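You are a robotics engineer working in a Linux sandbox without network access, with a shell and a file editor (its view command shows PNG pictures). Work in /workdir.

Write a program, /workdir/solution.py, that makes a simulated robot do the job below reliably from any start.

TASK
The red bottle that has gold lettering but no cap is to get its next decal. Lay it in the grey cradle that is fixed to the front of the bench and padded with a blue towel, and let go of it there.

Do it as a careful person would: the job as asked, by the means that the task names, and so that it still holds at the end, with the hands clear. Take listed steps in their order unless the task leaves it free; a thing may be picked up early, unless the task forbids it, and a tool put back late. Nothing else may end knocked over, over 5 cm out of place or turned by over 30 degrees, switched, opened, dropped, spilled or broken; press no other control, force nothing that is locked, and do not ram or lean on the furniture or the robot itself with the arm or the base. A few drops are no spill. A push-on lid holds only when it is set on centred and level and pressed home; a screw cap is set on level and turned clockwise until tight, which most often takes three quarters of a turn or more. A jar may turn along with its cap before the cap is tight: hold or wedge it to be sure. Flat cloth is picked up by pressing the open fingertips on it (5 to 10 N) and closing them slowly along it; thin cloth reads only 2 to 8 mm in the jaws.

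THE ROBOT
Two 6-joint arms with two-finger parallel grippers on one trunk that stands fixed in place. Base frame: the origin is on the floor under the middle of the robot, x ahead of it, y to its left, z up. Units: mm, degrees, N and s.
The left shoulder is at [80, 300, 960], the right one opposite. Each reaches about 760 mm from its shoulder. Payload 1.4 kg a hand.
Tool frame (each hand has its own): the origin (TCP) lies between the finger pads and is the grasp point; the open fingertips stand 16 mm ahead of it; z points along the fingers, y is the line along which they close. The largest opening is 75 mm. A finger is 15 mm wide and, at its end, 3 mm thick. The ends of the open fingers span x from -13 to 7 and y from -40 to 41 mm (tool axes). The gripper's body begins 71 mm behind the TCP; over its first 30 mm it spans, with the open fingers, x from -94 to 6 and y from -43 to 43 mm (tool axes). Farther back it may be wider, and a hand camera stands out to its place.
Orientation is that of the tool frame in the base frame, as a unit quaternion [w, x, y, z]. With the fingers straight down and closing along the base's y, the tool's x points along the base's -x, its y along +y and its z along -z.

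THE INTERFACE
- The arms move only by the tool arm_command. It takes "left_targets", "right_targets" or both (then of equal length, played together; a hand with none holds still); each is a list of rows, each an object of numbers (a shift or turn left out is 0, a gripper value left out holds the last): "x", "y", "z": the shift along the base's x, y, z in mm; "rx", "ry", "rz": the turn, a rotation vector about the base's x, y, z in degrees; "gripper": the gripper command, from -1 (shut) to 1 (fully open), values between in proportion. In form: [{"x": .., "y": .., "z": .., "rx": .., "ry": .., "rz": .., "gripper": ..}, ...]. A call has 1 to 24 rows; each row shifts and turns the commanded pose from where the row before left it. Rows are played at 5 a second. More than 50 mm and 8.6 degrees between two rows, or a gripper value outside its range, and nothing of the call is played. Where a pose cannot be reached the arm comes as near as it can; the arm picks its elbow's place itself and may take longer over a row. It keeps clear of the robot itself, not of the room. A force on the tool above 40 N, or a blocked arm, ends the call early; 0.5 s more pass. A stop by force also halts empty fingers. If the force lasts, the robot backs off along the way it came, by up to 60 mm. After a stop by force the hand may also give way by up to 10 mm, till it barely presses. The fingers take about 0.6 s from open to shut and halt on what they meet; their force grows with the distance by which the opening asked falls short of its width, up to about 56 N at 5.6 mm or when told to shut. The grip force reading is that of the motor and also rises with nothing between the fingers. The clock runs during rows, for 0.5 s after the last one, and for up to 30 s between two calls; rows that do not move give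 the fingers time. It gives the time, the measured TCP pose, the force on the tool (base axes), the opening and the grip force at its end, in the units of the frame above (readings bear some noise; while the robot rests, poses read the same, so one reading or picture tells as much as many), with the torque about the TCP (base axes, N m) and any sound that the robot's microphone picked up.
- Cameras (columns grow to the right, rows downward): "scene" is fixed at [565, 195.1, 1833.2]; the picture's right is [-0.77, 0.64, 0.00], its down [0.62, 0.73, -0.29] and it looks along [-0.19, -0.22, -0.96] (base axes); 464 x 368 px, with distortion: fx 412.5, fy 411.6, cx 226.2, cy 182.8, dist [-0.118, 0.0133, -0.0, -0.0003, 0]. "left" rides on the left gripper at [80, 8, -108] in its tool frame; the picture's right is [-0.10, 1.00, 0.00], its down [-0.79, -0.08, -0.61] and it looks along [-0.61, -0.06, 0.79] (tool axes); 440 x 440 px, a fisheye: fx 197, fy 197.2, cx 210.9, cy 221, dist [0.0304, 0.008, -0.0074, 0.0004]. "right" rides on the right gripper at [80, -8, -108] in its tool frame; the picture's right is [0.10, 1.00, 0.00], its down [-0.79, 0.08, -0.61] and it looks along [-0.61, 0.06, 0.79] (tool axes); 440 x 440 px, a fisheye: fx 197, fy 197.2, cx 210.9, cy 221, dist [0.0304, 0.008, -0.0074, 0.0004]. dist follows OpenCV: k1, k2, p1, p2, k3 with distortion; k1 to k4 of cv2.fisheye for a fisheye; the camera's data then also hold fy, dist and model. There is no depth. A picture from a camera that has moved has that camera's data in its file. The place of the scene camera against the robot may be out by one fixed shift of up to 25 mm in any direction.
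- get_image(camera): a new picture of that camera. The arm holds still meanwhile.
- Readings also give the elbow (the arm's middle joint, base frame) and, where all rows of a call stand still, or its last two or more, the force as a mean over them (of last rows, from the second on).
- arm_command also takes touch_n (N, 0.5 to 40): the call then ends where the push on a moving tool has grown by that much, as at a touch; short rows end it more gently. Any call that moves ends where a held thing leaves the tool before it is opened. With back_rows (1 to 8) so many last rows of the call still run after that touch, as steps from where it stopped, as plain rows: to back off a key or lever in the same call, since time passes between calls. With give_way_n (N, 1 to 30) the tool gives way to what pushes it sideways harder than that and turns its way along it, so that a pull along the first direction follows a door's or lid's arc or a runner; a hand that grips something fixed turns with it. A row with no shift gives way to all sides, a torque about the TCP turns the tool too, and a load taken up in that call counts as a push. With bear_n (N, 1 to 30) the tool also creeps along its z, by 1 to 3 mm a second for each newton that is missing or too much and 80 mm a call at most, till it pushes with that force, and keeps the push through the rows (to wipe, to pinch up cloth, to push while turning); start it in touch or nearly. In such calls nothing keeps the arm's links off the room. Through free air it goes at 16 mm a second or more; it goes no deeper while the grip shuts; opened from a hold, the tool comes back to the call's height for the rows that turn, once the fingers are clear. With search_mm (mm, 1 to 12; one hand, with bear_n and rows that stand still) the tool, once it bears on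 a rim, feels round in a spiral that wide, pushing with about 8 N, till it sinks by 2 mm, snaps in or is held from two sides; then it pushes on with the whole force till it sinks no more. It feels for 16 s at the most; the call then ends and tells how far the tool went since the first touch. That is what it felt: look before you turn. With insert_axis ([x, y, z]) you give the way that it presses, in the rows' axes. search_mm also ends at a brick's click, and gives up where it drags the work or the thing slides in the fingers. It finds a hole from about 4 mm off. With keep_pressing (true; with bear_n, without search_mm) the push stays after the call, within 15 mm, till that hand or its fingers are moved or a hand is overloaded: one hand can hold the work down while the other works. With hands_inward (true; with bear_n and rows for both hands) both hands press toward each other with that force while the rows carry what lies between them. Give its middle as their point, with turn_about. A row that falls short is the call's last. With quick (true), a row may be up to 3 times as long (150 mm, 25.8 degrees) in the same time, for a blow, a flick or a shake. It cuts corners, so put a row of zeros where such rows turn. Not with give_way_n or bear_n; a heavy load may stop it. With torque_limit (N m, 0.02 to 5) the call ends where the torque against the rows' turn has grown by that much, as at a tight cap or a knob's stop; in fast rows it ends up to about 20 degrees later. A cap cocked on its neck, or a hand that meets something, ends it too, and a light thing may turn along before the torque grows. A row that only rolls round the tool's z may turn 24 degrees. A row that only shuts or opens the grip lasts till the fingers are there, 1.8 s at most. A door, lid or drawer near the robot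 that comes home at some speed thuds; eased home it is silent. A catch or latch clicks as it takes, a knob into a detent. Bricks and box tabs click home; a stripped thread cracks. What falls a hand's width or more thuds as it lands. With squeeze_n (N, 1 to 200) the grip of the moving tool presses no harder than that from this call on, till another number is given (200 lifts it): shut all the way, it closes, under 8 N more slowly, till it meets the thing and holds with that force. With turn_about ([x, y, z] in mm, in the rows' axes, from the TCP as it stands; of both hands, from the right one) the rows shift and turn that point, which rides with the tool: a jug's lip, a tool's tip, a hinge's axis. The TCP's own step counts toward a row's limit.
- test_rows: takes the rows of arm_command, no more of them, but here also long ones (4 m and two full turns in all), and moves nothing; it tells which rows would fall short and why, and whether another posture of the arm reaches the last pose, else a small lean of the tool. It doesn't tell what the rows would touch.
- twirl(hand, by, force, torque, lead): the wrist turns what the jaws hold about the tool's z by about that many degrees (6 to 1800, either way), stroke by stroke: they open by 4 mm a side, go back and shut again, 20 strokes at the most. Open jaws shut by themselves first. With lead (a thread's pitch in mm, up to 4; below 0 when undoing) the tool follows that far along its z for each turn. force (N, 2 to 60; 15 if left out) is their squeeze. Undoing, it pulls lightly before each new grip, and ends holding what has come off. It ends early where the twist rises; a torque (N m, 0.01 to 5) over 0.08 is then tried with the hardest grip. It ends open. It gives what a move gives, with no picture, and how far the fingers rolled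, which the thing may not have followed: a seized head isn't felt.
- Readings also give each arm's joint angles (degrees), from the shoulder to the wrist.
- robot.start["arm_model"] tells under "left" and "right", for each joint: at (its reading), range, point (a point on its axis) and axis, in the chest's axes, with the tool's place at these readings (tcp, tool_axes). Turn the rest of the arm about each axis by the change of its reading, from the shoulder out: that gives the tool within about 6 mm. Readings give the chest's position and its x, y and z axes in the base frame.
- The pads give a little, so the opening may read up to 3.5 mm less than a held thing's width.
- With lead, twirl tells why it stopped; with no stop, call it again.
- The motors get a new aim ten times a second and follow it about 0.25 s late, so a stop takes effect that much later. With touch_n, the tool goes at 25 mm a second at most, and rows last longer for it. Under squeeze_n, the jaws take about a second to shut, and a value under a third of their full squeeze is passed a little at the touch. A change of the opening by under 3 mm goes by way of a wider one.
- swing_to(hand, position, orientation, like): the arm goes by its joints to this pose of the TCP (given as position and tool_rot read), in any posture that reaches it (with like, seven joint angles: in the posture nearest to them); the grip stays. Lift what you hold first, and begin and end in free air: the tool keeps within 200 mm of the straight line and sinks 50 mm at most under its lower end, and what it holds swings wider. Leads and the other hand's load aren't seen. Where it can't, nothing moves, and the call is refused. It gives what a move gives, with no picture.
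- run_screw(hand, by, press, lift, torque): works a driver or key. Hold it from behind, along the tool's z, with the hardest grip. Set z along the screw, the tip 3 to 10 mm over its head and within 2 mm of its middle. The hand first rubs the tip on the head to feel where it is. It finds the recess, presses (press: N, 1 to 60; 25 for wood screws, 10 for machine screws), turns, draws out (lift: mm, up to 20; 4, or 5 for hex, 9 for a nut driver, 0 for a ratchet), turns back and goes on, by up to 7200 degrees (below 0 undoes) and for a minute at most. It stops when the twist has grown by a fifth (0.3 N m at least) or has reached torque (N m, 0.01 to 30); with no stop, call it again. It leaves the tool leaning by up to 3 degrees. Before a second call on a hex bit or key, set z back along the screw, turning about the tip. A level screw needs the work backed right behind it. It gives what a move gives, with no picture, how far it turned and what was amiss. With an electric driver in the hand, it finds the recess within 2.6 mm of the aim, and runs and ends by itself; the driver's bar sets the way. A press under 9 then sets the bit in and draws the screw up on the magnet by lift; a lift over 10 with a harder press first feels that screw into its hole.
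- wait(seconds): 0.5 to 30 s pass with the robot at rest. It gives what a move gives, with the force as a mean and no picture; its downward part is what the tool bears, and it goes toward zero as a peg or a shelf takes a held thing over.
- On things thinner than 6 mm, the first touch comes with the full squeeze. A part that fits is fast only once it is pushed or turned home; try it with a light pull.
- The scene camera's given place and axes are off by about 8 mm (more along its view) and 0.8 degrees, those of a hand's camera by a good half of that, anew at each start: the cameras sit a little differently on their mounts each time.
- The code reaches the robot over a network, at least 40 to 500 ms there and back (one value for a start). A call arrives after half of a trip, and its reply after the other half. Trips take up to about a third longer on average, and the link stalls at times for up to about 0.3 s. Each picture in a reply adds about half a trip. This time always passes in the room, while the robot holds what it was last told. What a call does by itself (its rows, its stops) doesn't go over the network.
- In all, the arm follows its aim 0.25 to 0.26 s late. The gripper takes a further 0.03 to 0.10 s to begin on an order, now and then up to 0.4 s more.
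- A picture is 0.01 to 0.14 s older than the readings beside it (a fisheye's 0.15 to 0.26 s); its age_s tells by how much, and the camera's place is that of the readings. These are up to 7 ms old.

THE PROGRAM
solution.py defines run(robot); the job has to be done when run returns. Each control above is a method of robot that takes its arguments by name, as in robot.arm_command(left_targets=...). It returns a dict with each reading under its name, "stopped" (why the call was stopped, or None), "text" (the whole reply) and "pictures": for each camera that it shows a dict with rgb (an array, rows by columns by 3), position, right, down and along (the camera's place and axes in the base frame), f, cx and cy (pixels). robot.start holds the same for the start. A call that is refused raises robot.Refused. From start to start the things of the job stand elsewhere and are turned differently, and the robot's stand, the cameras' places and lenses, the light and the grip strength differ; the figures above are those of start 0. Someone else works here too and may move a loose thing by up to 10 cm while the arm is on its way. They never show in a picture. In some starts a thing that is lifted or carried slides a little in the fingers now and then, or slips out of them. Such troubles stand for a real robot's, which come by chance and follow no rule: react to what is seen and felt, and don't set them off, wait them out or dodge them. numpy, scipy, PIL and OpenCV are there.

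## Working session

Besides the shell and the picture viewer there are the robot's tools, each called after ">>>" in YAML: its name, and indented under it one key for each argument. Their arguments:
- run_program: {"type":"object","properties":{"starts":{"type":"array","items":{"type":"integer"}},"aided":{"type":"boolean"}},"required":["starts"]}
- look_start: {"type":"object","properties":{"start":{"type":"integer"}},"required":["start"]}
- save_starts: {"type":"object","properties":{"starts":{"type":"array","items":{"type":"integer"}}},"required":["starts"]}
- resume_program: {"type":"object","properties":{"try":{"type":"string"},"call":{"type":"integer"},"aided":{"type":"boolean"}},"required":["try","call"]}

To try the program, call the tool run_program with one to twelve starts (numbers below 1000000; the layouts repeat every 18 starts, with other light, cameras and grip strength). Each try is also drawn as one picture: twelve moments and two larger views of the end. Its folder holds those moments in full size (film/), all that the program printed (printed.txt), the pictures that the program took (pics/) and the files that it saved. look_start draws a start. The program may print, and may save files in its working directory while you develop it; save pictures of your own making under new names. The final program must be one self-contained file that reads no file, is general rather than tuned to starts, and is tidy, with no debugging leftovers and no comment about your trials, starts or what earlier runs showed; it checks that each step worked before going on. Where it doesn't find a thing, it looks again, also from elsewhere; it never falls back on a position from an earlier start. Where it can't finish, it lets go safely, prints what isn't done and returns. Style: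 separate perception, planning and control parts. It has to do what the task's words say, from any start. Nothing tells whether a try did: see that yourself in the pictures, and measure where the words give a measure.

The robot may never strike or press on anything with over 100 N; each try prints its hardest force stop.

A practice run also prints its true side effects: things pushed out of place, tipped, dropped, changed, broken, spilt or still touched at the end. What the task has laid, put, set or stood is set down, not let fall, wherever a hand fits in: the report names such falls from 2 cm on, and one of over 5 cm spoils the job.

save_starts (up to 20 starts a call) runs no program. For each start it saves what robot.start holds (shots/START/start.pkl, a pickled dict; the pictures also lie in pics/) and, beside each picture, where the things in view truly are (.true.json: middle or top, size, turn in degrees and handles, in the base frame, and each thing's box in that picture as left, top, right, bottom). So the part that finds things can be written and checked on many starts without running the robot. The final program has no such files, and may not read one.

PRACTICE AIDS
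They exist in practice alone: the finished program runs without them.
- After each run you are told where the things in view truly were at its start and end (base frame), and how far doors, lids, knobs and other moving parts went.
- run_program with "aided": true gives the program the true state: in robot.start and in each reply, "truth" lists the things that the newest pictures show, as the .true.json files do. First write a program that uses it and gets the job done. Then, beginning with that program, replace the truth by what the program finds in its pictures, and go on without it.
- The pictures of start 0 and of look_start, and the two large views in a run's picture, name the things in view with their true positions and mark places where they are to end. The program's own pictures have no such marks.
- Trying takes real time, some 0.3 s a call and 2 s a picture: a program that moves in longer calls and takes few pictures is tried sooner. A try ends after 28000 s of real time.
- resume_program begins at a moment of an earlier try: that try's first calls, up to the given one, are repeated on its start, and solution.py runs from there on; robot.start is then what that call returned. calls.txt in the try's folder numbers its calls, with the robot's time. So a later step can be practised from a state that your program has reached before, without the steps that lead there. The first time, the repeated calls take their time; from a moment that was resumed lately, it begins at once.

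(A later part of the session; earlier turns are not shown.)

>>> run_program:
  starts: [402,403,404,405,406,407,408,409,410,411,412,413]

```text
start 402: the program ran to its end; ended at 96 s after 62 calls; force stops 0; side effects: none; picture: runs/027_start402/film.png
truly, at the start (base frame, mm): decorated bottle middle [524.0, 254.0, 982.0], turned -92.0 degrees; bottle cradle top [475.0, -56.0, 912.0], turned -90.0 degrees; gold stripe decal middle [391.0, -242.0, 880.0], its own corners [[391.0, -137.0, 880.0], [384.0, -348.0, 880.0], [391.0, -348.0, 880.0], [398.0, -137.0, 880.0]], 100% lying open; small rubber squeegee middle [427.0, -177.0, 883.0], turned -180.0 degrees; band decal sheet middle [566.0, -289.0, 923.0], its own corners [[449.0, -183.0, 922.0], [433.0, -372.0, 923.0], [682.0, -394.0, 923.0], [698.0, -205.0, 923.0]], 100% lying open; band decal sheet middle [566.0, -296.0, 922.0], its own corners [[444.0, -198.0, 922.0], [439.0, -388.0, 923.0], [688.0, -394.0, 923.0], [693.0, -204.0, 923.0]], 100% lying open; blue towel middle [405.0, -47.0, 914.0], its own corners [[453.0, 17.0, 905.0], [455.0, -112.0, 914.0], [452.0, -104.0, 923.0], [445.0, 25.0, 911.0]], 51% lying open; beige tub middle [578.0, -333.0, 899.0], turned -90.0 degrees; large rubber squeegee middle [549.0, 149.0, 883.0], turned -76.0 degrees; black tray middle [608.0, -306.0, 917.0], turned -90.0 degrees; bottle swab middle [556.0, 449.0, 886.0], turned 15.0 degrees; stripe decal sheet middle [675.0, -308.0, 922.0], its own corners [[589.0, -200.0, 922.0], [601.0, -425.0, 922.0], [761.0, -416.0, 922.0], [749.0, -192.0, 922.0]], 100% lying open; wipe sachet middle [619.0, 506.0, 882.0]; sponge middle [440.0, 650.0, 896.0]; seal decal middle [648.0, -134.0, 936.0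], its own corners [[625.0, -128.0, 937.0], [642.0, -157.0, 936.0], [671.0, -140.0, 937.0], [654.0, -111.0, 936.0]], 100% lying open; drinking flask middle [575.0, 565.0, 989.0], turned -90.0 degrees
truly, at the end (base frame, mm): decorated bottle middle [484.0, -57.0, 971.0], turned -99.0 degrees; bottle cradle top [475.0, -56.0, 912.0], turned -90.0 degrees; gold stripe decal middle [391.0, -242.0, 880.0], its own corners [[391.0, -137.0, 880.0], [384.0, -348.0, 880.0], [391.0, -348.0, 880.0], [398.0, -137.0, 880.0]], 100% lying open; small rubber squeegee middle [427.0, -177.0, 883.0], turned -180.0 degrees; band decal sheet middle [566.0, -289.0, 923.0], its own corners [[449.0, -183.0, 922.0], [433.0, -372.0, 923.0], [682.0, -394.0, 923.0], [698.0, -205.0, 923.0]], 100% lying open; band decal sheet middle [566.0, -296.0, 922.0], its own corners [[444.0, -198.0, 922.0], [439.0, -388.0, 923.0], [688.0, -394.0, 923.0], [693.0, -204.0, 923.0]], 100% lying open; blue towel middle [405.0, -47.0, 914.0], its own corners [[454.0, 16.0, 905.0], [455.0, -112.0, 914.0], [452.0, -105.0, 923.0], [444.0, 25.0, 912.0]], 51% lying open; lid middle [575.0, 565.0, 1090.0], turned -90.0 degrees; beige tub middle [578.0, -333.0, 899.0], turned -90.0 degrees; large rubber squeegee middle [549.0, 149.0, 883.0], turned -76.0 degrees; black tray middle [608.0, -306.0, 917.0], turned -90.0 degrees; drinking flask middle [575.0, 565.0, 989.0], turned -90.0 degrees; bottle swab middle [556.0, 449.0, 886.0], turned 15.0 degrees; stripe decal sheet middle [675.0, -308.0, 922.0], its own corners [[589.0, -200.0, 922.0], [601.0, -425.0, 922.0], [761.0, -416.0, 922.0], [749.0, -192.0, 922.0]], 100% lying open; seal decal middle [648.0, -134.0, 936.0], its own corners [[625.0, -128.0, 937.0],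 [642.0, -157.0, 936.0], [671.0, -140.0, 937.0], [654.0, -111.0, 936.0]], 100% lying open
Done: the bottle lies in the cradle and the hands are clear.

start 403: the program ran to its end; ended at 107 s after 66 calls; force stops 0; side effects: none; picture: runs/027_start403/film.png
truly, at the start (base frame, mm): decorated bottle middle [622.0, 323.0, 982.0], turned -74.0 degrees; bottle cradle top [525.0, -6.0, 912.0], turned -90.0 degrees; gold stripe decal middle [441.0, -192.0, 880.0], its own corners [[441.0, -87.0, 880.0], [434.0, -298.0, 880.0], [441.0, -298.0, 880.0], [448.0, -87.0, 880.0]], 100% lying open; small rubber squeegee middle [477.0, -127.0, 883.0], turned -180.0 degrees; large rubber squeegee middle [599.0, 199.0, 883.0], turned -76.0 degrees; band decal sheet middle [616.0, -246.0, 922.0], its own corners [[494.0, -148.0, 922.0], [489.0, -338.0, 923.0], [738.0, -344.0, 923.0], [743.0, -154.0, 923.0]], 100% lying open; band decal sheet middle [616.0, -239.0, 923.0], its own corners [[499.0, -133.0, 922.0], [483.0, -322.0, 923.0], [732.0, -344.0, 923.0], [748.0, -155.0, 923.0]], 100% lying open; beige tub middle [628.0, -283.0, 899.0], turned -90.0 degrees; blue towel middle [455.0, 3.0, 914.0], its own corners [[503.0, 67.0, 905.0], [505.0, -62.0, 914.0], [502.0, -54.0, 923.0], [495.0, 75.0, 911.0]], 51% lying open; black tray middle [658.0, -256.0, 917.0], turned -90.0 degrees; bottle swab middle [606.0, 499.0, 886.0], turned 15.0 degrees; stripe decal sheet middle [725.0, -258.0, 922.0], its own corners [[639.0, -150.0, 922.0], [651.0, -375.0, 922.0], [811.0, -366.0, 922.0], [799.0, -142.0, 922.0]], 100% lying open; sponge middle [490.0, 700.0, 896.0]; wipe sachet middle [669.0, 556.0, 882.0]; seal decal middle [698.0, -84.0, 936.0],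 its own corners [[675.0, -78.0, 937.0], [692.0, -107.0, 936.0], [721.0, -90.0, 937.0], [704.0, -61.0, 936.0]], 100% lying open
truly, at the end (base frame, mm): decorated bottle middle [533.0, -5.0, 971.0], turned -97.0 degrees; bottle cradle top [525.0, -6.0, 912.0], turned -90.0 degrees; gold stripe decal middle [441.0, -192.0, 880.0], its own corners [[441.0, -87.0, 880.0], [434.0, -298.0, 880.0], [441.0, -298.0, 880.0], [448.0, -87.0, 880.0]], 100% lying open; small rubber squeegee middle [477.0, -127.0, 883.0], turned -180.0 degrees; band decal sheet middle [616.0, -246.0, 922.0], its own corners [[494.0, -148.0, 922.0], [489.0, -338.0, 923.0], [738.0, -344.0, 923.0], [743.0, -154.0, 923.0]], 100% lying open; band decal sheet middle [616.0, -239.0, 923.0], its own corners [[499.0, -133.0, 922.0], [483.0, -322.0, 923.0], [732.0, -344.0, 923.0], [748.0, -155.0, 923.0]], 100% lying open; beige tub middle [628.0, -283.0, 899.0], turned -90.0 degrees; blue towel middle [455.0, 3.0, 914.0], its own corners [[504.0, 66.0, 905.0], [505.0, -62.0, 914.0], [502.0, -55.0, 923.0], [495.0, 74.0, 912.0]], 51% lying open; large rubber squeegee middle [599.0, 199.0, 883.0], turned -76.0 degrees; black tray middle [658.0, -256.0, 917.0], turned -90.0 degrees
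Done: the bottle lies in the cradle and the hands are clear.

start 404: the program ran to its end; ended at 116 s after 64 calls; force stops 0; side effects: none; picture: runs/027_start404/film.png
truly, at the start (base frame, mm): decorated bottle middle [498.0, 260.0, 982.0], turned -3.0 degrees; bottle cradle top [475.0, -106.0, 912.0], turned -90.0 degrees; gold stripe decal middle [391.0, -292.0, 880.0], its own corners [[391.0, -187.0, 880.0], [384.0, -398.0, 880.0], [391.0, -398.0, 880.0], [398.0, -187.0, 880.0]], 100% lying open; small rubber squeegee middle [427.0, -227.0, 883.0], turned -180.0 degrees; blue towel middle [405.0, -97.0, 914.0], its own corners [[453.0, -33.0, 905.0], [455.0, -162.0, 914.0], [452.0, -154.0, 923.0], [445.0, -25.0, 911.0]], 51% lying open; band decal sheet middle [566.0, -339.0, 923.0], its own corners [[449.0, -233.0, 922.0], [433.0, -422.0, 923.0], [682.0, -444.0, 923.0], [698.0, -255.0, 923.0]], 100% lying open; band decal sheet middle [566.0, -346.0, 922.0], its own corners [[444.0, -248.0, 922.0], [439.0, -438.0, 923.0], [688.0, -444.0, 923.0], [693.0, -254.0, 923.0]], 100% lying open; beige tub middle [578.0, -383.0, 899.0], turned -90.0 degrees; black tray middle [608.0, -356.0, 917.0], turned -90.0 degrees; large rubber squeegee middle [549.0, 99.0, 883.0], turned -76.0 degrees; bottle swab middle [556.0, 399.0, 886.0], turned 15.0 degrees; sponge middle [440.0, 600.0, 896.0]; wipe sachet middle [619.0, 456.0, 882.0]; drinking flask middle [575.0, 515.0, 989.0], turned -90.0 degrees; seal decal middle [648.0, -184.0, 936.0], its own corners [[625.0, -178.0, 937.0], [642.0, -207.0, 936.0], [671.0, -190.0, 937.0], [654.0, -161.0, 936.0]], 100% lying open; stripe decal sheet middle [675.0, -358.0, 922.0], its own corners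 [[589.0, -250.0, 922.0], [601.0, -475.0, 922.0], [761.0, -466.0, 922.0], [749.0, -242.0, 922.0]], 100% lying open
truly, at the end (base frame, mm): decorated bottle middle [484.0, -104.0, 971.0], turned -51.0 degrees; bottle cradle top [475.0, -106.0, 912.0], turned -90.0 degrees; gold stripe decal middle [391.0, -292.0, 880.0], its own corners [[391.0, -187.0, 880.0], [384.0, -398.0, 880.0], [391.0, -398.0, 880.0], [398.0, -187.0, 880.0]], 100% lying open; small rubber squeegee middle [427.0, -227.0, 883.0], turned -180.0 degrees; blue towel middle [405.0, -97.0, 914.0], its own corners [[454.0, -34.0, 905.0], [455.0, -162.0, 914.0], [452.0, -155.0, 923.0], [444.0, -25.0, 912.0]], 51% lying open; lid middle [575.0, 515.0, 1090.0], turned -90.0 degrees; band decal sheet middle [566.0, -339.0, 923.0], its own corners [[449.0, -233.0, 922.0], [433.0, -422.0, 923.0], [682.0, -444.0, 923.0], [698.0, -255.0, 923.0]], 100% lying open; band decal sheet middle [566.0, -346.0, 922.0], its own corners [[444.0, -248.0, 922.0], [439.0, -438.0, 923.0], [688.0, -444.0, 923.0], [693.0, -254.0, 923.0]], 100% lying open; beige tub middle [578.0, -383.0, 899.0], turned -90.0 degrees; drinking flask middle [575.0, 515.0, 989.0], turned -90.0 degrees; black tray middle [608.0, -356.0, 917.0], turned -90.0 degrees; large rubber squeegee middle [549.0, 99.0, 883.0], turned -76.0 degrees; bottle swab middle [556.0, 399.0, 886.0], turned 15.0 degrees; seal decal middle [648.0, -184.0, 936.0], its own corners [[625.0, -178.0, 937.0], [642.0, -207.0, 936.0], [671.0, -190.0, 937.0], [654.0, -161.0, 936.0]], 100% lying open
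Done: the bottle lies in the cradle and the hands are clear.

start 405: the program ran to its end; ended at 122 s after 81 calls; force stops 0; side effects: none; picture: runs/027_start405/film.png
truly, at the start (base frame, mm): decorated bottle middle [661.0, 304.0, 982.0], turned 96.0 degrees; bottle cradle top [525.0, -6.0, 912.0], turned -90.0 degrees; gold stripe decal middle [441.0, -192.0, 880.0], its own corners [[441.0, -87.0, 880.0], [434.0, -298.0, 880.0], [441.0, -298.0, 880.0], [448.0, -87.0, 880.0]], 100% lying open; small rubber squeegee middle [477.0, -127.0, 883.0], turned -180.0 degrees; large rubber squeegee middle [599.0, 199.0, 883.0], turned -76.0 degrees; band decal sheet middle [616.0, -246.0, 922.0], its own corners [[494.0, -148.0, 922.0], [489.0, -338.0, 923.0], [738.0, -344.0, 923.0], [743.0, -154.0, 923.0]], 100% lying open; band decal sheet middle [616.0, -239.0, 923.0], its own corners [[499.0, -133.0, 922.0], [483.0, -322.0, 923.0], [732.0, -344.0, 923.0], [748.0, -155.0, 923.0]], 100% lying open; beige tub middle [628.0, -283.0, 899.0], turned -90.0 degrees; blue towel middle [455.0, 3.0, 914.0], its own corners [[503.0, 67.0, 905.0], [505.0, -62.0, 914.0], [502.0, -54.0, 923.0], [495.0, 75.0, 911.0]], 51% lying open; black tray middle [658.0, -256.0, 917.0], turned -90.0 degrees; bottle swab middle [606.0, 499.0, 886.0], turned 15.0 degrees; stripe decal sheet middle [725.0, -258.0, 922.0], its own corners [[639.0, -150.0, 922.0], [651.0, -375.0, 922.0], [811.0, -366.0, 922.0], [799.0, -142.0, 922.0]], 100% lying open; sponge middle [490.0, 700.0, 896.0]; wipe sachet middle [669.0, 556.0, 882.0]
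truly, at the end (base frame, mm): decorated bottle middle [527.0, -7.0, 970.0], turned 83.0 degrees; bottle cradle top [525.0, -6.0, 912.0], turned -90.0 degrees; gold stripe decal middle [441.0, -192.0, 880.0], its own corners [[441.0, -87.0, 880.0], [434.0, -298.0, 880.0], [441.0, -298.0, 880.0], [448.0, -87.0, 880.0]], 100% lying open; small rubber squeegee middle [477.0, -127.0, 883.0], turned -180.0 degrees; band decal sheet middle [616.0, -246.0, 922.0], its own corners [[494.0, -148.0, 922.0], [489.0, -338.0, 923.0], [738.0, -344.0, 923.0], [743.0, -154.0, 923.0]], 100% lying open; band decal sheet middle [616.0, -239.0, 923.0], its own corners [[499.0, -133.0, 922.0], [483.0, -322.0, 923.0], [732.0, -344.0, 923.0], [748.0, -155.0, 923.0]], 100% lying open; beige tub middle [628.0, -283.0, 899.0], turned -90.0 degrees; blue towel middle [455.0, 2.0, 914.0], its own corners [[504.0, 66.0, 905.0], [505.0, -62.0, 914.0], [502.0, -56.0, 923.0], [494.0, 74.0, 913.0]], 51% lying open; large rubber squeegee middle [599.0, 199.0, 883.0], turned -76.0 degrees; black tray middle [658.0, -256.0, 917.0], turned -90.0 degrees
Done: the bottle lies in the cradle and the hands are clear.

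start 406: the program ran to its end; ended at 119 s after 70 calls; force stops 0; side effects: none; picture: runs/027_start406/film.png
truly, at the start (base frame, mm): decorated bottle middle [412.0, 217.0, 982.0], turned 155.0 degrees; bottle cradle top [475.0, -106.0, 912.0], turned -90.0 degrees; gold stripe decal middle [391.0, -292.0, 880.0], its own corners [[391.0, -187.0, 880.0], [384.0, -398.0, 880.0], [391.0, -398.0, 880.0], [398.0, -187.0, 880.0]], 100% lying open; small rubber squeegee middle [427.0, -227.0, 883.0], turned -180.0 degrees; blue towel middle [405.0, -97.0, 914.0], its own corners [[453.0, -33.0, 905.0], [455.0, -162.0, 914.0], [452.0, -154.0, 923.0], [445.0, -25.0, 911.0]], 51% lying open; band decal sheet middle [566.0, -339.0, 923.0], its own corners [[449.0, -233.0, 922.0], [433.0, -422.0, 923.0], [682.0, -444.0, 923.0], [698.0, -255.0, 923.0]], 100% lying open; band decal sheet middle [566.0, -346.0, 922.0], its own corners [[444.0, -248.0, 922.0], [439.0, -438.0, 923.0], [688.0, -444.0, 923.0], [693.0, -254.0, 923.0]], 100% lying open; sponge middle [440.0, 600.0, 896.0]; beige tub middle [578.0, -383.0, 899.0], turned -90.0 degrees; black tray middle [608.0, -356.0, 917.0], turned -90.0 degrees; bottle swab middle [556.0, 399.0, 886.0], turned 15.0 degrees; drinking flask middle [575.0, 515.0, 989.0], turned -90.0 degrees; seal decal middle [648.0, -184.0, 936.0], its own corners [[625.0, -178.0, 937.0], [642.0, -207.0, 936.0], [671.0, -190.0, 937.0], [654.0, -161.0, 936.0]], 100% lying open; large rubber squeegee middle [549.0, 99.0, 883.0], turned -76.0 degrees; stripe decal sheet middle [675.0, -358.0, 922.0], its own corners [[589.0, -250.0, 922.0], [601.0, -475.0, 922.0], [761.0, -466.0, 922.0], [749.0, -242.0, 922.0]], 100%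 lying open; pink tub middle [690.0, -177.0, 906.0], turned -101.0 degrees
truly, at the end (base frame, mm): decorated bottle middle [481.0, -107.0, 970.0], turned 113.0 degrees; bottle cradle top [475.0, -106.0, 912.0], turned -90.0 degrees; gold stripe decal middle [391.0, -292.0, 880.0], its own corners [[391.0, -187.0, 880.0], [384.0, -398.0, 880.0], [391.0, -398.0, 880.0], [398.0, -187.0, 880.0]], 100% lying open; small rubber squeegee middle [427.0, -227.0, 883.0], turned -180.0 degrees; blue towel middle [405.0, -97.0, 914.0], its own corners [[453.0, -34.0, 905.0], [455.0, -162.0, 913.0], [453.0, -155.0, 923.0], [444.0, -25.0, 912.0]], 51% lying open; lid middle [575.0, 515.0, 1090.0], turned -90.0 degrees; band decal sheet middle [566.0, -339.0, 923.0], its own corners [[449.0, -233.0, 922.0], [433.0, -422.0, 923.0], [682.0, -444.0, 923.0], [698.0, -255.0, 923.0]], 100% lying open; band decal sheet middle [566.0, -346.0, 922.0], its own corners [[444.0, -248.0, 922.0], [439.0, -438.0, 923.0], [688.0, -444.0, 923.0], [693.0, -254.0, 923.0]], 100% lying open; beige tub middle [578.0, -383.0, 899.0], turned -90.0 degrees; drinking flask middle [575.0, 515.0, 989.0], turned -90.0 degrees; black tray middle [608.0, -356.0, 917.0], turned -90.0 degrees; large rubber squeegee middle [549.0, 99.0, 883.0], turned -76.0 degrees; bottle swab middle [556.0, 399.0, 886.0], turned 15.0 degrees; seal decal middle [648.0, -184.0, 936.0], its own corners [[625.0, -178.0, 937.0], [642.0, -207.0, 936.0], [671.0, -190.0, 937.0], [654.0, -161.0, 936.0]], 100% lying open; stripe decal sheet middle [675.0, -358.0, 922.0], its own corners [[589.0, -250.0, 922.0], [601.0, -475.0, 922.0], [761.0, -466.0, 922.0], [749.0, -242.0, 922.0]], 100% lying open
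Done: the bottle lies in the cradle and the hands are clear.

start 407: the program ran to its end; ended at 123 s after 69 calls; force stops 0; side effects: none; picture: runs/027_start407/film.png
truly, at the start (base frame, mm): decorated bottle middle [518.0, 253.0, 982.0], turned -87.0 degrees; bottle cradle top [525.0, -56.0, 912.0], turned -90.0 degrees; gold stripe decal middle [441.0, -242.0, 880.0], its own corners [[441.0, -137.0, 880.0], [434.0, -348.0, 880.0], [441.0, -348.0, 880.0], [448.0, -137.0, 880.0]], 100% lying open; small rubber squeegee middle [477.0, -177.0, 883.0], turned -180.0 degrees; blue towel middle [455.0, -47.0, 914.0], its own corners [[503.0, 17.0, 905.0], [505.0, -112.0, 914.0], [502.0, -104.0, 923.0], [495.0, 25.0, 911.0]], 51% lying open; band decal sheet middle [616.0, -289.0, 923.0], its own corners [[499.0, -183.0, 922.0], [483.0, -372.0, 923.0], [732.0, -394.0, 923.0], [748.0, -205.0, 923.0]], 100% lying open; band decal sheet middle [616.0, -296.0, 922.0], its own corners [[494.0, -198.0, 922.0], [489.0, -388.0, 923.0], [738.0, -394.0, 923.0], [743.0, -204.0, 923.0]], 100% lying open; beige tub middle [628.0, -333.0, 899.0], turned -90.0 degrees; large rubber squeegee middle [599.0, 149.0, 883.0], turned -76.0 degrees; black tray middle [658.0, -306.0, 917.0], turned -90.0 degrees; bottle swab middle [606.0, 449.0, 886.0], turned 15.0 degrees; sponge middle [490.0, 650.0, 896.0]; wipe sachet middle [669.0, 506.0, 882.0]; stripe decal sheet middle [725.0, -308.0, 922.0], its own corners [[639.0, -200.0, 922.0], [651.0, -425.0, 922.0], [811.0, -416.0, 922.0], [799.0, -192.0, 922.0]], 100% lying open; drinking flask middle [625.0, 565.0, 989.0], turned -90.0 degrees; seal decal middle [698.0, -134.0, 936.0], its own corners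 [[675.0, -128.0, 937.0], [692.0, -157.0, 936.0], [721.0, -140.0, 937.0], [704.0, -111.0, 936.0]], 100% lying open
truly, at the end (base frame, mm): decorated bottle middle [536.0, -56.0, 971.0], turned -98.0 degrees; bottle cradle top [525.0, -56.0, 912.0], turned -90.0 degrees; gold stripe decal middle [441.0, -242.0, 880.0], its own corners [[441.0, -137.0, 880.0], [434.0, -348.0, 880.0], [441.0, -348.0, 880.0], [448.0, -137.0, 880.0]], 100% lying open; small rubber squeegee middle [477.0, -177.0, 883.0], turned -180.0 degrees; blue towel middle [455.0, -48.0, 914.0], its own corners [[504.0, 16.0, 905.0], [505.0, -112.0, 914.0], [502.0, -105.0, 923.0], [494.0, 24.0, 913.0]], 51% lying open; band decal sheet middle [616.0, -289.0, 923.0], its own corners [[499.0, -183.0, 922.0], [483.0, -372.0, 923.0], [732.0, -394.0, 923.0], [748.0, -205.0, 923.0]], 100% lying open; band decal sheet middle [616.0, -296.0, 922.0], its own corners [[494.0, -198.0, 922.0], [489.0, -388.0, 923.0], [738.0, -394.0, 923.0], [743.0, -204.0, 923.0]], 100% lying open; lid middle [625.0, 565.0, 1090.0], turned -90.0 degrees; beige tub middle [628.0, -333.0, 899.0], turned -90.0 degrees; large rubber squeegee middle [599.0, 149.0, 883.0], turned -76.0 degrees; black tray middle [658.0, -306.0, 917.0], turned -90.0 degrees; drinking flask middle [625.0, 565.0, 989.0], turned -90.0 degrees
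Done: the bottle lies in the cradle and the hands are clear.

start 408: the program ran to its end; ended at 105 s after 69 calls; force stops 0; side effects: none; picture: runs/027_start408/film.png
truly, at the start (base frame, mm): decorated bottle middle [456.0, 268.0, 982.0], turned 92.0 degrees; bottle cradle top [475.0, -56.0, 912.0], turned -90.0 degrees; gold stripe decal middle [391.0, -242.0, 880.0], its own corners [[391.0, -137.0, 880.0], [384.0, -348.0, 880.0], [391.0, -348.0, 880.0], [398.0, -137.0, 880.0]], 100% lying open; small rubber squeegee middle [427.0, -177.0, 883.0], turned -180.0 degrees; band decal sheet middle [566.0, -289.0, 923.0], its own corners [[449.0, -183.0, 922.0], [433.0, -372.0, 923.0], [682.0, -394.0, 923.0], [698.0, -205.0, 923.0]], 100% lying open; band decal sheet middle [566.0, -296.0, 922.0], its own corners [[444.0, -198.0, 922.0], [439.0, -388.0, 923.0], [688.0, -394.0, 923.0], [693.0, -204.0, 923.0]], 100% lying open; blue towel middle [405.0, -47.0, 914.0], its own corners [[453.0, 17.0, 905.0], [455.0, -112.0, 914.0], [452.0, -104.0, 923.0], [445.0, 25.0, 911.0]], 51% lying open; beige tub middle [578.0, -333.0, 899.0], turned -90.0 degrees; black tray middle [608.0, -306.0, 917.0], turned -90.0 degrees; sponge middle [440.0, 650.0, 896.0]; bottle swab middle [556.0, 449.0, 886.0], turned 15.0 degrees; large rubber squeegee middle [549.0, 149.0, 883.0], turned -76.0 degrees; drinking flask middle [575.0, 565.0, 989.0], turned -90.0 degrees; stripe decal sheet middle [675.0, -308.0, 922.0], its own corners [[589.0, -200.0, 922.0], [601.0, -425.0, 922.0], [761.0, -416.0, 922.0], [749.0, -192.0, 922.0]], 100% lying open; seal decal middle [648.0, -134.0, 936.0], its own corners [[625.0, -128.0, 937.0], [642.0, -157.0,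 936.0], [671.0, -140.0, 937.0], [654.0, -111.0, 936.0]], 100% lying open; lid middle [575.0, 565.0, 1090.0], turned -90.0 degrees
truly, at the end (base frame, mm): decorated bottle middle [484.0, -55.0, 971.0], turned 80.0 degrees; bottle cradle top [475.0, -56.0, 912.0], turned -90.0 degrees; gold stripe decal middle [391.0, -242.0, 880.0], its own corners [[391.0, -137.0, 880.0], [384.0, -348.0, 880.0], [391.0, -348.0, 880.0], [398.0, -137.0, 880.0]], 100% lying open; small rubber squeegee middle [427.0, -177.0, 883.0], turned -180.0 degrees; band decal sheet middle [566.0, -289.0, 923.0], its own corners [[449.0, -183.0, 922.0], [433.0, -372.0, 923.0], [682.0, -394.0, 923.0], [698.0, -205.0, 923.0]], 100% lying open; band decal sheet middle [566.0, -296.0, 922.0], its own corners [[444.0, -198.0, 922.0], [439.0, -388.0, 923.0], [688.0, -394.0, 923.0], [693.0, -204.0, 923.0]], 100% lying open; blue towel middle [405.0, -47.0, 914.0], its own corners [[454.0, 16.0, 905.0], [455.0, -112.0, 914.0], [453.0, -105.0, 923.0], [444.0, 25.0, 912.0]], 51% lying open; beige tub middle [578.0, -333.0, 899.0], turned -90.0 degrees; lid middle [575.0, 565.0, 1090.0], turned -90.0 degrees; black tray middle [608.0, -306.0, 917.0], turned -90.0 degrees; large rubber squeegee middle [549.0, 149.0, 883.0], turned -76.0 degrees; drinking flask middle [575.0, 565.0, 989.0], turned -90.0 degrees; bottle swab middle [556.0, 449.0, 886.0], turned 15.0 degrees; stripe decal sheet middle [675.0, -308.0, 922.0], its own corners [[589.0, -200.0, 922.0], [601.0, -425.0, 922.0], [761.0, -416.0, 922.0], [749.0, -192.0, 922.0]], 100% lying open; seal decal middle [648.0, -134.0, 936.0], its own corners [[625.0, -128.0, 937.0], [642.0, -157.0, 936.0], [671.0, -140.0, 937.0], [654.0, -111.0, 936.0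]], 100% lying open
Done: the bottle lies in the cradle and the hands are clear.

start 409: the program ran to its end; ended at 118 s after 80 calls; force stops 0; side effects: none; picture: runs/027_start409/film.png
truly, at the start (base frame, mm): decorated bottle middle [547.0, 242.0, 982.0], turned 2.0 degrees; bottle cradle top [575.0, -56.0, 912.0], turned -90.0 degrees; gold stripe decal middle [491.0, -242.0, 880.0], its own corners [[491.0, -137.0, 880.0], [484.0, -348.0, 880.0], [491.0, -348.0, 880.0], [498.0, -137.0, 880.0]], 100% lying open; small rubber squeegee middle [527.0, -177.0, 883.0], turned -180.0 degrees; band decal sheet middle [666.0, -289.0, 923.0], its own corners [[549.0, -183.0, 922.0], [533.0, -372.0, 923.0], [782.0, -394.0, 923.0], [798.0, -205.0, 923.0]], 100% lying open; band decal sheet middle [666.0, -296.0, 922.0], its own corners [[544.0, -198.0, 922.0], [539.0, -388.0, 923.0], [788.0, -394.0, 923.0], [793.0, -204.0, 923.0]], 100% lying open; blue towel middle [505.0, -47.0, 914.0], its own corners [[553.0, 17.0, 905.0], [555.0, -112.0, 914.0], [552.0, -104.0, 923.0], [545.0, 25.0, 911.0]], 51% lying open; beige tub middle [678.0, -333.0, 899.0], turned -90.0 degrees; black tray middle [708.0, -306.0, 917.0], turned -90.0 degrees; large rubber squeegee middle [649.0, 149.0, 883.0], turned -76.0 degrees; stripe decal sheet middle [775.0, -308.0, 922.0], its own corners [[689.0, -200.0, 922.0], [701.0, -425.0, 922.0], [861.0, -416.0, 922.0], [849.0, -192.0, 922.0]], 100% lying open; seal decal middle [748.0, -134.0, 936.0], its own corners [[725.0, -128.0, 937.0], [742.0, -157.0, 936.0], [771.0, -140.0, 937.0], [754.0, -111.0, 936.0]], 100% lying open; sponge middle [540.0, 650.0, 896.0]; pink tub middle [790.0, -127.0, 906.0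], turned -101.0 degrees; bottle swab middle [656.0, 449.0, 886.0], turned 15.0 degrees; seal decal middle [800.0, -110.0, 936.0], its own corners [[780.0, -96.0, 936.0], [786.0, -130.0, 936.0], [820.0, -124.0, 937.0], [814.0, -90.0, 936.0]], 100% lying open
truly, at the end (base frame, mm): decorated bottle middle [585.0, -57.0, 971.0], turned -52.0 degrees; bottle cradle top [575.0, -56.0, 912.0], turned -90.0 degrees; gold stripe decal middle [491.0, -242.0, 880.0], its own corners [[491.0, -137.0, 880.0], [484.0, -348.0, 880.0], [491.0, -348.0, 880.0], [498.0, -137.0, 880.0]], 100% lying open; small rubber squeegee middle [527.0, -177.0, 883.0], turned -180.0 degrees; blue towel middle [505.0, -47.0, 914.0], its own corners [[554.0, 16.0, 905.0], [555.0, -112.0, 914.0], [552.0, -105.0, 923.0], [544.0, 24.0, 912.0]], 51% lying open; band decal sheet middle [666.0, -289.0, 923.0], its own corners [[549.0, -183.0, 922.0], [533.0, -372.0, 923.0], [782.0, -394.0, 923.0], [798.0, -205.0, 923.0]], 100% lying open; band decal sheet middle [666.0, -296.0, 922.0], its own corners [[544.0, -198.0, 922.0], [539.0, -388.0, 923.0], [788.0, -394.0, 923.0], [793.0, -204.0, 923.0]], 100% lying open
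Done: the bottle lies in the cradle and the hands are clear.

start 410: the program ran to its end; ended at 101 s after 63 calls; force stops 0; side effects: none; picture: runs/027_start410/film.png
truly, at the start (base frame, mm): decorated bottle middle [539.0, 269.0, 982.0], turned 38.0 degrees; bottle cradle top [525.0, -56.0, 912.0], turned -90.0 degrees; gold stripe decal middle [441.0, -242.0, 880.0], its own corners [[441.0, -137.0, 880.0], [434.0, -348.0, 880.0], [441.0, -348.0, 880.0], [448.0, -137.0, 880.0]], 100% lying open; small rubber squeegee middle [477.0, -177.0, 883.0], turned -180.0 degrees; blue towel middle [455.0, -47.0, 914.0], its own corners [[503.0, 17.0, 905.0], [505.0, -112.0, 914.0], [502.0, -104.0, 923.0], [495.0, 25.0, 911.0]], 51% lying open; band decal sheet middle [616.0, -289.0, 923.0], its own corners [[499.0, -183.0, 922.0], [483.0, -372.0, 923.0], [732.0, -394.0, 923.0], [748.0, -205.0, 923.0]], 100% lying open; band decal sheet middle [616.0, -296.0, 922.0], its own corners [[494.0, -198.0, 922.0], [489.0, -388.0, 923.0], [738.0, -394.0, 923.0], [743.0, -204.0, 923.0]], 100% lying open; beige tub middle [628.0, -333.0, 899.0], turned -90.0 degrees; large rubber squeegee middle [599.0, 149.0, 883.0], turned -76.0 degrees; black tray middle [658.0, -306.0, 917.0], turned -90.0 degrees; bottle swab middle [606.0, 449.0, 886.0], turned 15.0 degrees; sponge middle [490.0, 650.0, 896.0]; wipe sachet middle [669.0, 506.0, 882.0]; stripe decal sheet middle [725.0, -308.0, 922.0], its own corners [[639.0, -200.0, 922.0], [651.0, -425.0, 922.0], [811.0, -416.0, 922.0], [799.0, -192.0, 922.0]], 100% lying open; drinking flask middle [625.0, 565.0, 989.0], turned -90.0 degrees; seal decal middle [698.0, -134.0, 936.0], its own corners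 [[675.0, -128.0, 937.0], [692.0, -157.0, 936.0], [721.0, -140.0, 937.0], [704.0, -111.0, 936.0]], 100% lying open
truly, at the end (base frame, mm): decorated bottle middle [530.0, -56.0, 970.0], turned 45.0 degrees; bottle cradle top [525.0, -56.0, 912.0], turned -90.0 degrees; gold stripe decal middle [441.0, -242.0, 880.0], its own corners [[441.0, -137.0, 880.0], [434.0, -348.0, 880.0], [441.0, -348.0, 880.0], [448.0, -137.0, 880.0]], 100% lying open; small rubber squeegee middle [477.0, -177.0, 883.0], turned -180.0 degrees; blue towel middle [455.0, -47.0, 914.0], its own corners [[503.0, 16.0, 905.0], [505.0, -112.0, 914.0], [503.0, -105.0, 923.0], [494.0, 25.0, 912.0]], 51% lying open; band decal sheet middle [616.0, -289.0, 923.0], its own corners [[499.0, -183.0, 922.0], [483.0, -372.0, 923.0], [732.0, -394.0, 923.0], [748.0, -205.0, 923.0]], 100% lying open; band decal sheet middle [616.0, -296.0, 922.0], its own corners [[494.0, -198.0, 922.0], [489.0, -388.0, 923.0], [738.0, -394.0, 923.0], [743.0, -204.0, 923.0]], 100% lying open; beige tub middle [628.0, -333.0, 899.0], turned -90.0 degrees; lid middle [625.0, 565.0, 1090.0], turned -90.0 degrees; black tray middle [658.0, -306.0, 917.0], turned -90.0 degrees; large rubber squeegee middle [599.0, 149.0, 883.0], turned -76.0 degrees
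Done: the bottle lies in the cradle and the hands are clear.

start 411: the program ran to its end; ended at 118 s after 67 calls; force stops 0; side effects: none; picture: runs/027_start411/film.png
truly, at the start (base frame, mm): decorated bottle middle [470.0, 291.0, 982.0], turned -33.0 degrees; bottle cradle top [525.0, -56.0, 912.0], turned -90.0 degrees; gold stripe decal middle [441.0, -242.0, 880.0], its own corners [[441.0, -137.0, 880.0], [434.0, -348.0, 880.0], [441.0, -348.0, 880.0], [448.0, -137.0, 880.0]], 100% lying open; small rubber squeegee middle [477.0, -177.0, 883.0], turned -180.0 degrees; sponge middle [490.0, 650.0, 896.0]; wad of backing paper middle [447.0, 808.0, 898.0], turned -90.0 degrees; blue towel middle [455.0, -47.0, 914.0], its own corners [[503.0, 17.0, 905.0], [505.0, -112.0, 914.0], [502.0, -104.0, 923.0], [495.0, 25.0, 911.0]], 51% lying open; band decal sheet middle [616.0, -289.0, 923.0], its own corners [[499.0, -183.0, 922.0], [483.0, -372.0, 923.0], [732.0, -394.0, 923.0], [748.0, -205.0, 923.0]], 100% lying open; band decal sheet middle [616.0, -296.0, 922.0], its own corners [[494.0, -198.0, 922.0], [489.0, -388.0, 923.0], [738.0, -394.0, 923.0], [743.0, -204.0, 923.0]], 100% lying open; beige tub middle [628.0, -333.0, 899.0], turned -90.0 degrees; black tray middle [658.0, -306.0, 917.0], turned -90.0 degrees; wad of backing paper middle [471.0, 878.0, 898.0], turned -90.0 degrees; drinking flask middle [625.0, 565.0, 989.0], turned -90.0 degrees; bottle swab middle [606.0, 449.0, 886.0], turned 15.0 degrees; stripe decal sheet middle [725.0, -308.0, 922.0], its own corners [[639.0, -200.0, 922.0], [651.0, -425.0, 922.0], [811.0, -416.0, 922.0], [799.0, -192.0, 922.0]], 100% lying open; seal decal middle [698.0,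 -134.0, 936.0], its own corners [[675.0, -128.0, 937.0], [692.0, -157.0, 936.0], [721.0, -140.0, 937.0], [704.0, -111.0, 936.0]], 100% lying open
truly, at the end (base frame, mm): decorated bottle middle [531.0, -54.0, 971.0], turned -82.0 degrees; bottle cradle top [525.0, -56.0, 912.0], turned -90.0 degrees; gold stripe decal middle [441.0, -242.0, 880.0], its own corners [[441.0, -137.0, 880.0], [434.0, -348.0, 880.0], [441.0, -348.0, 880.0], [448.0, -137.0, 880.0]], 100% lying open; small rubber squeegee middle [477.0, -177.0, 883.0], turned -180.0 degrees; blue towel middle [455.0, -48.0, 914.0], its own corners [[504.0, 16.0, 905.0], [505.0, -112.0, 914.0], [502.0, -106.0, 923.0], [495.0, 24.0, 913.0]], 51% lying open; band decal sheet middle [616.0, -289.0, 923.0], its own corners [[499.0, -183.0, 922.0], [483.0, -372.0, 923.0], [732.0, -394.0, 923.0], [748.0, -205.0, 923.0]], 100% lying open; band decal sheet middle [616.0, -296.0, 922.0], its own corners [[494.0, -198.0, 922.0], [489.0, -388.0, 923.0], [738.0, -394.0, 923.0], [743.0, -204.0, 923.0]], 100% lying open; lid middle [625.0, 565.0, 1090.0], turned -90.0 degrees; beige tub middle [628.0, -333.0, 899.0], turned -90.0 degrees; large rubber squeegee middle [599.0, 149.0, 883.0], turned -76.0 degrees; black tray middle [658.0, -306.0, 917.0], turned -90.0 degrees
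Done: the bottle lies in the cradle and the hands are clear.

start 412: the program ran to its end; ended at 112 s after 64 calls; force stops 0; side effects: none; picture: runs/027_start412/film.png
truly, at the start (base frame, mm): decorated bottle middle [482.0, 291.0, 982.0], turned 92.0 degrees; bottle cradle top [425.0, -56.0, 912.0], turned -90.0 degrees; gold stripe decal middle [341.0, -242.0, 880.0], its own corners [[341.0, -137.0, 880.0], [334.0, -348.0, 880.0], [341.0, -348.0, 880.0], [348.0, -137.0, 880.0]], 100% lying open; large rubber squeegee middle [499.0, 149.0, 883.0], turned -76.0 degrees; bottle swab middle [506.0, 449.0, 886.0], turned 15.0 degrees; beige tub middle [528.0, -333.0, 899.0], turned -90.0 degrees; band decal sheet middle [516.0, -296.0, 922.0], its own corners [[394.0, -198.0, 922.0], [389.0, -388.0, 923.0], [638.0, -394.0, 923.0], [643.0, -204.0, 923.0]], 100% lying open; band decal sheet middle [516.0, -289.0, 923.0], its own corners [[399.0, -183.0, 922.0], [383.0, -372.0, 923.0], [632.0, -394.0, 923.0], [648.0, -205.0, 923.0]], 100% lying open; drinking flask middle [525.0, 565.0, 989.0], turned -90.0 degrees; lid middle [525.0, 565.0, 1090.0], turned -90.0 degrees; small rubber squeegee middle [377.0, -177.0, 883.0], turned -180.0 degrees; blue towel middle [355.0, -47.0, 914.0], its own corners [[403.0, 17.0, 905.0], [405.0, -112.0, 914.0], [402.0, -104.0, 923.0], [395.0, 25.0, 911.0]], 51% lying open; black tray middle [558.0, -306.0, 917.0], turned -90.0 degrees; sponge middle [390.0, 650.0, 896.0]; bench scale middle [450.0, -795.0, 889.0], turned -90.0 degrees; plain red bottle middle [650.0, -495.0, 982.0], turned 50.0 degrees
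truly, at the end (base frame, mm): decorated bottle middle [432.0, -57.0, 971.0], turned 82.0 degrees; bottle cradle top [425.0, -56.0, 912.0], turned -90.0 degrees; gold stripe decal middle [341.0, -242.0, 880.0], its own corners [[341.0, -137.0, 880.0], [334.0, -348.0, 880.0], [341.0, -348.0, 880.0], [348.0, -137.0, 880.0]], 100% lying open; small rubber squeegee middle [377.0, -177.0, 883.0], turned -180.0 degrees; band decal sheet middle [516.0, -289.0, 923.0], its own corners [[399.0, -183.0, 922.0], [383.0, -372.0, 923.0], [632.0, -394.0, 923.0], [648.0, -205.0, 923.0]], 100% lying open; band decal sheet middle [516.0, -296.0, 922.0], its own corners [[394.0, -198.0, 922.0], [389.0, -388.0, 923.0], [638.0, -394.0, 923.0], [643.0, -204.0, 923.0]], 100% lying open; beige tub middle [528.0, -333.0, 899.0], turned -90.0 degrees; lid middle [525.0, 565.0, 1090.0], turned -90.0 degrees; black tray middle [558.0, -306.0, 917.0], turned -90.0 degrees; blue towel middle [355.0, -47.0, 914.0], its own corners [[404.0, 16.0, 905.0], [405.0, -112.0, 914.0], [403.0, -105.0, 923.0], [394.0, 25.0, 912.0]], 51% lying open; large rubber squeegee middle [499.0, 149.0, 883.0], turned -76.0 degrees; drinking flask middle [525.0, 565.0, 989.0], turned -90.0 degrees; stripe decal sheet middle [625.0, -308.0, 922.0], its own corners [[539.0, -200.0, 922.0], [551.0, -425.0, 922.0], [711.0, -416.0, 922.0], [699.0, -192.0, 922.0]], 100% lying open; seal decal middle [598.0, -134.0, 936.0], its own corners [[575.0, -128.0, 937.0], [592.0, -157.0, 936.0], [621.0, -140.0, 937.0], [604.0, -111.0, 936.0]], 100% lying open; bottle swab middle [506.0, 449.0, 886.0], turned 15.0 degrees; wipe sachet middle [569.0, 506.0, 882.0]
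truly, parts that move: bench scale tare button slides from 0 (shut) to 2 (open) mm: -0 at the start, -0 to -0 on the way, -0 at the end
Done: the bottle lies in the cradle and the hands are clear.

start 413: the program ran to its end; ended at 139 s after 73 calls; force stops 0; side effects: none; picture: runs/027_start413/film.png
truly, at the start (base frame, mm): decorated bottle middle [419.0, 239.0, 982.0], turned 62.0 degrees; bottle cradle top [475.0, -56.0, 912.0], turned -90.0 degrees; gold stripe decal middle [391.0, -242.0, 880.0], its own corners [[391.0, -137.0, 880.0], [384.0, -348.0, 880.0], [391.0, -348.0, 880.0], [398.0, -137.0, 880.0]], 100% lying open; small rubber squeegee middle [427.0, -177.0, 883.0], turned -180.0 degrees; band decal sheet middle [566.0, -289.0, 923.0], its own corners [[449.0, -183.0, 922.0], [433.0, -372.0, 923.0], [682.0, -394.0, 923.0], [698.0, -205.0, 923.0]], 100% lying open; band decal sheet middle [566.0, -296.0, 922.0], its own corners [[444.0, -198.0, 922.0], [439.0, -388.0, 923.0], [688.0, -394.0, 923.0], [693.0, -204.0, 923.0]], 100% lying open; beige tub middle [578.0, -333.0, 899.0], turned -90.0 degrees; blue towel middle [405.0, -47.0, 914.0], its own corners [[453.0, 17.0, 905.0], [455.0, -112.0, 914.0], [452.0, -104.0, 923.0], [445.0, 25.0, 911.0]], 51% lying open; black tray middle [608.0, -306.0, 917.0], turned -90.0 degrees; sponge middle [440.0, 650.0, 896.0]; bottle swab middle [556.0, 449.0, 886.0], turned 15.0 degrees; large rubber squeegee middle [549.0, 149.0, 883.0], turned -76.0 degrees; drinking flask middle [575.0, 565.0, 989.0], turned -90.0 degrees; stripe decal sheet middle [675.0, -308.0, 922.0], its own corners [[589.0, -200.0, 922.0], [601.0, -425.0, 922.0], [761.0, -416.0, 922.0], [749.0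, -192.0, 922.0]], 100% lying open; seal decal middle [648.0, -134.0, 936.0], its own corners [[625.0, -128.0, 937.0], [642.0, -157.0, 936.0], [671.0, -140.0, 937.0], [654.0, -111.0, 936.0]], 100% lying open; lid middle [575.0, 565.0, 1090.0], turned -90.0 degrees
truly, at the end (base frame, mm): decorated bottle middle [480.0, -58.0, 970.0], turned 72.0 degrees; bottle cradle top [475.0, -56.0, 912.0], turned -90.0 degrees; gold stripe decal middle [391.0, -242.0, 880.0], its own corners [[391.0, -137.0, 880.0], [384.0, -348.0, 880.0], [391.0, -348.0, 880.0], [398.0, -137.0, 880.0]], 100% lying open; small rubber squeegee middle [427.0, -177.0, 883.0], turned -180.0 degrees; band decal sheet middle [566.0, -289.0, 923.0], its own corners [[449.0, -183.0, 922.0], [433.0, -372.0, 923.0], [682.0, -394.0, 923.0], [698.0, -205.0, 923.0]], 100% lying open; band decal sheet middle [566.0, -296.0, 922.0], its own corners [[444.0, -198.0, 922.0], [439.0, -388.0, 923.0], [688.0, -394.0, 923.0], [693.0, -204.0, 923.0]], 100% lying open; blue towel middle [405.0, -47.0, 914.0], its own corners [[453.0, 16.0, 905.0], [455.0, -112.0, 914.0], [453.0, -105.0, 923.0], [444.0, 25.0, 912.0]], 51% lying open; beige tub middle [578.0, -333.0, 899.0], turned -90.0 degrees; black tray middle [608.0, -306.0, 917.0], turned -90.0 degrees; lid middle [575.0, 565.0, 1090.0], turned -90.0 degrees; large rubber squeegee middle [549.0, 149.0, 883.0], turned -76.0 degrees; drinking flask middle [575.0, 565.0, 989.0], turned -90.0 degrees; stripe decal sheet middle [675.0, -308.0, 922.0], its own corners [[589.0, -200.0, 922.0], [601.0, -425.0, 922.0], [761.0, -416.0, 922.0], [749.0, -192.0, 922.0]], 100% lying open; seal decal middle [648.0, -134.0, 936.0], its own corners [[625.0, -128.0, 937.0],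 [642.0, -157.0, 936.0], [671.0, -140.0, 937.0], [654.0, -111.0, 936.0]], 100% lying open; bottle swab middle [556.0, 449.0, 886.0], turned 15.0 degrees
Done: the bottle lies in the cradle and the hands are clear.
```

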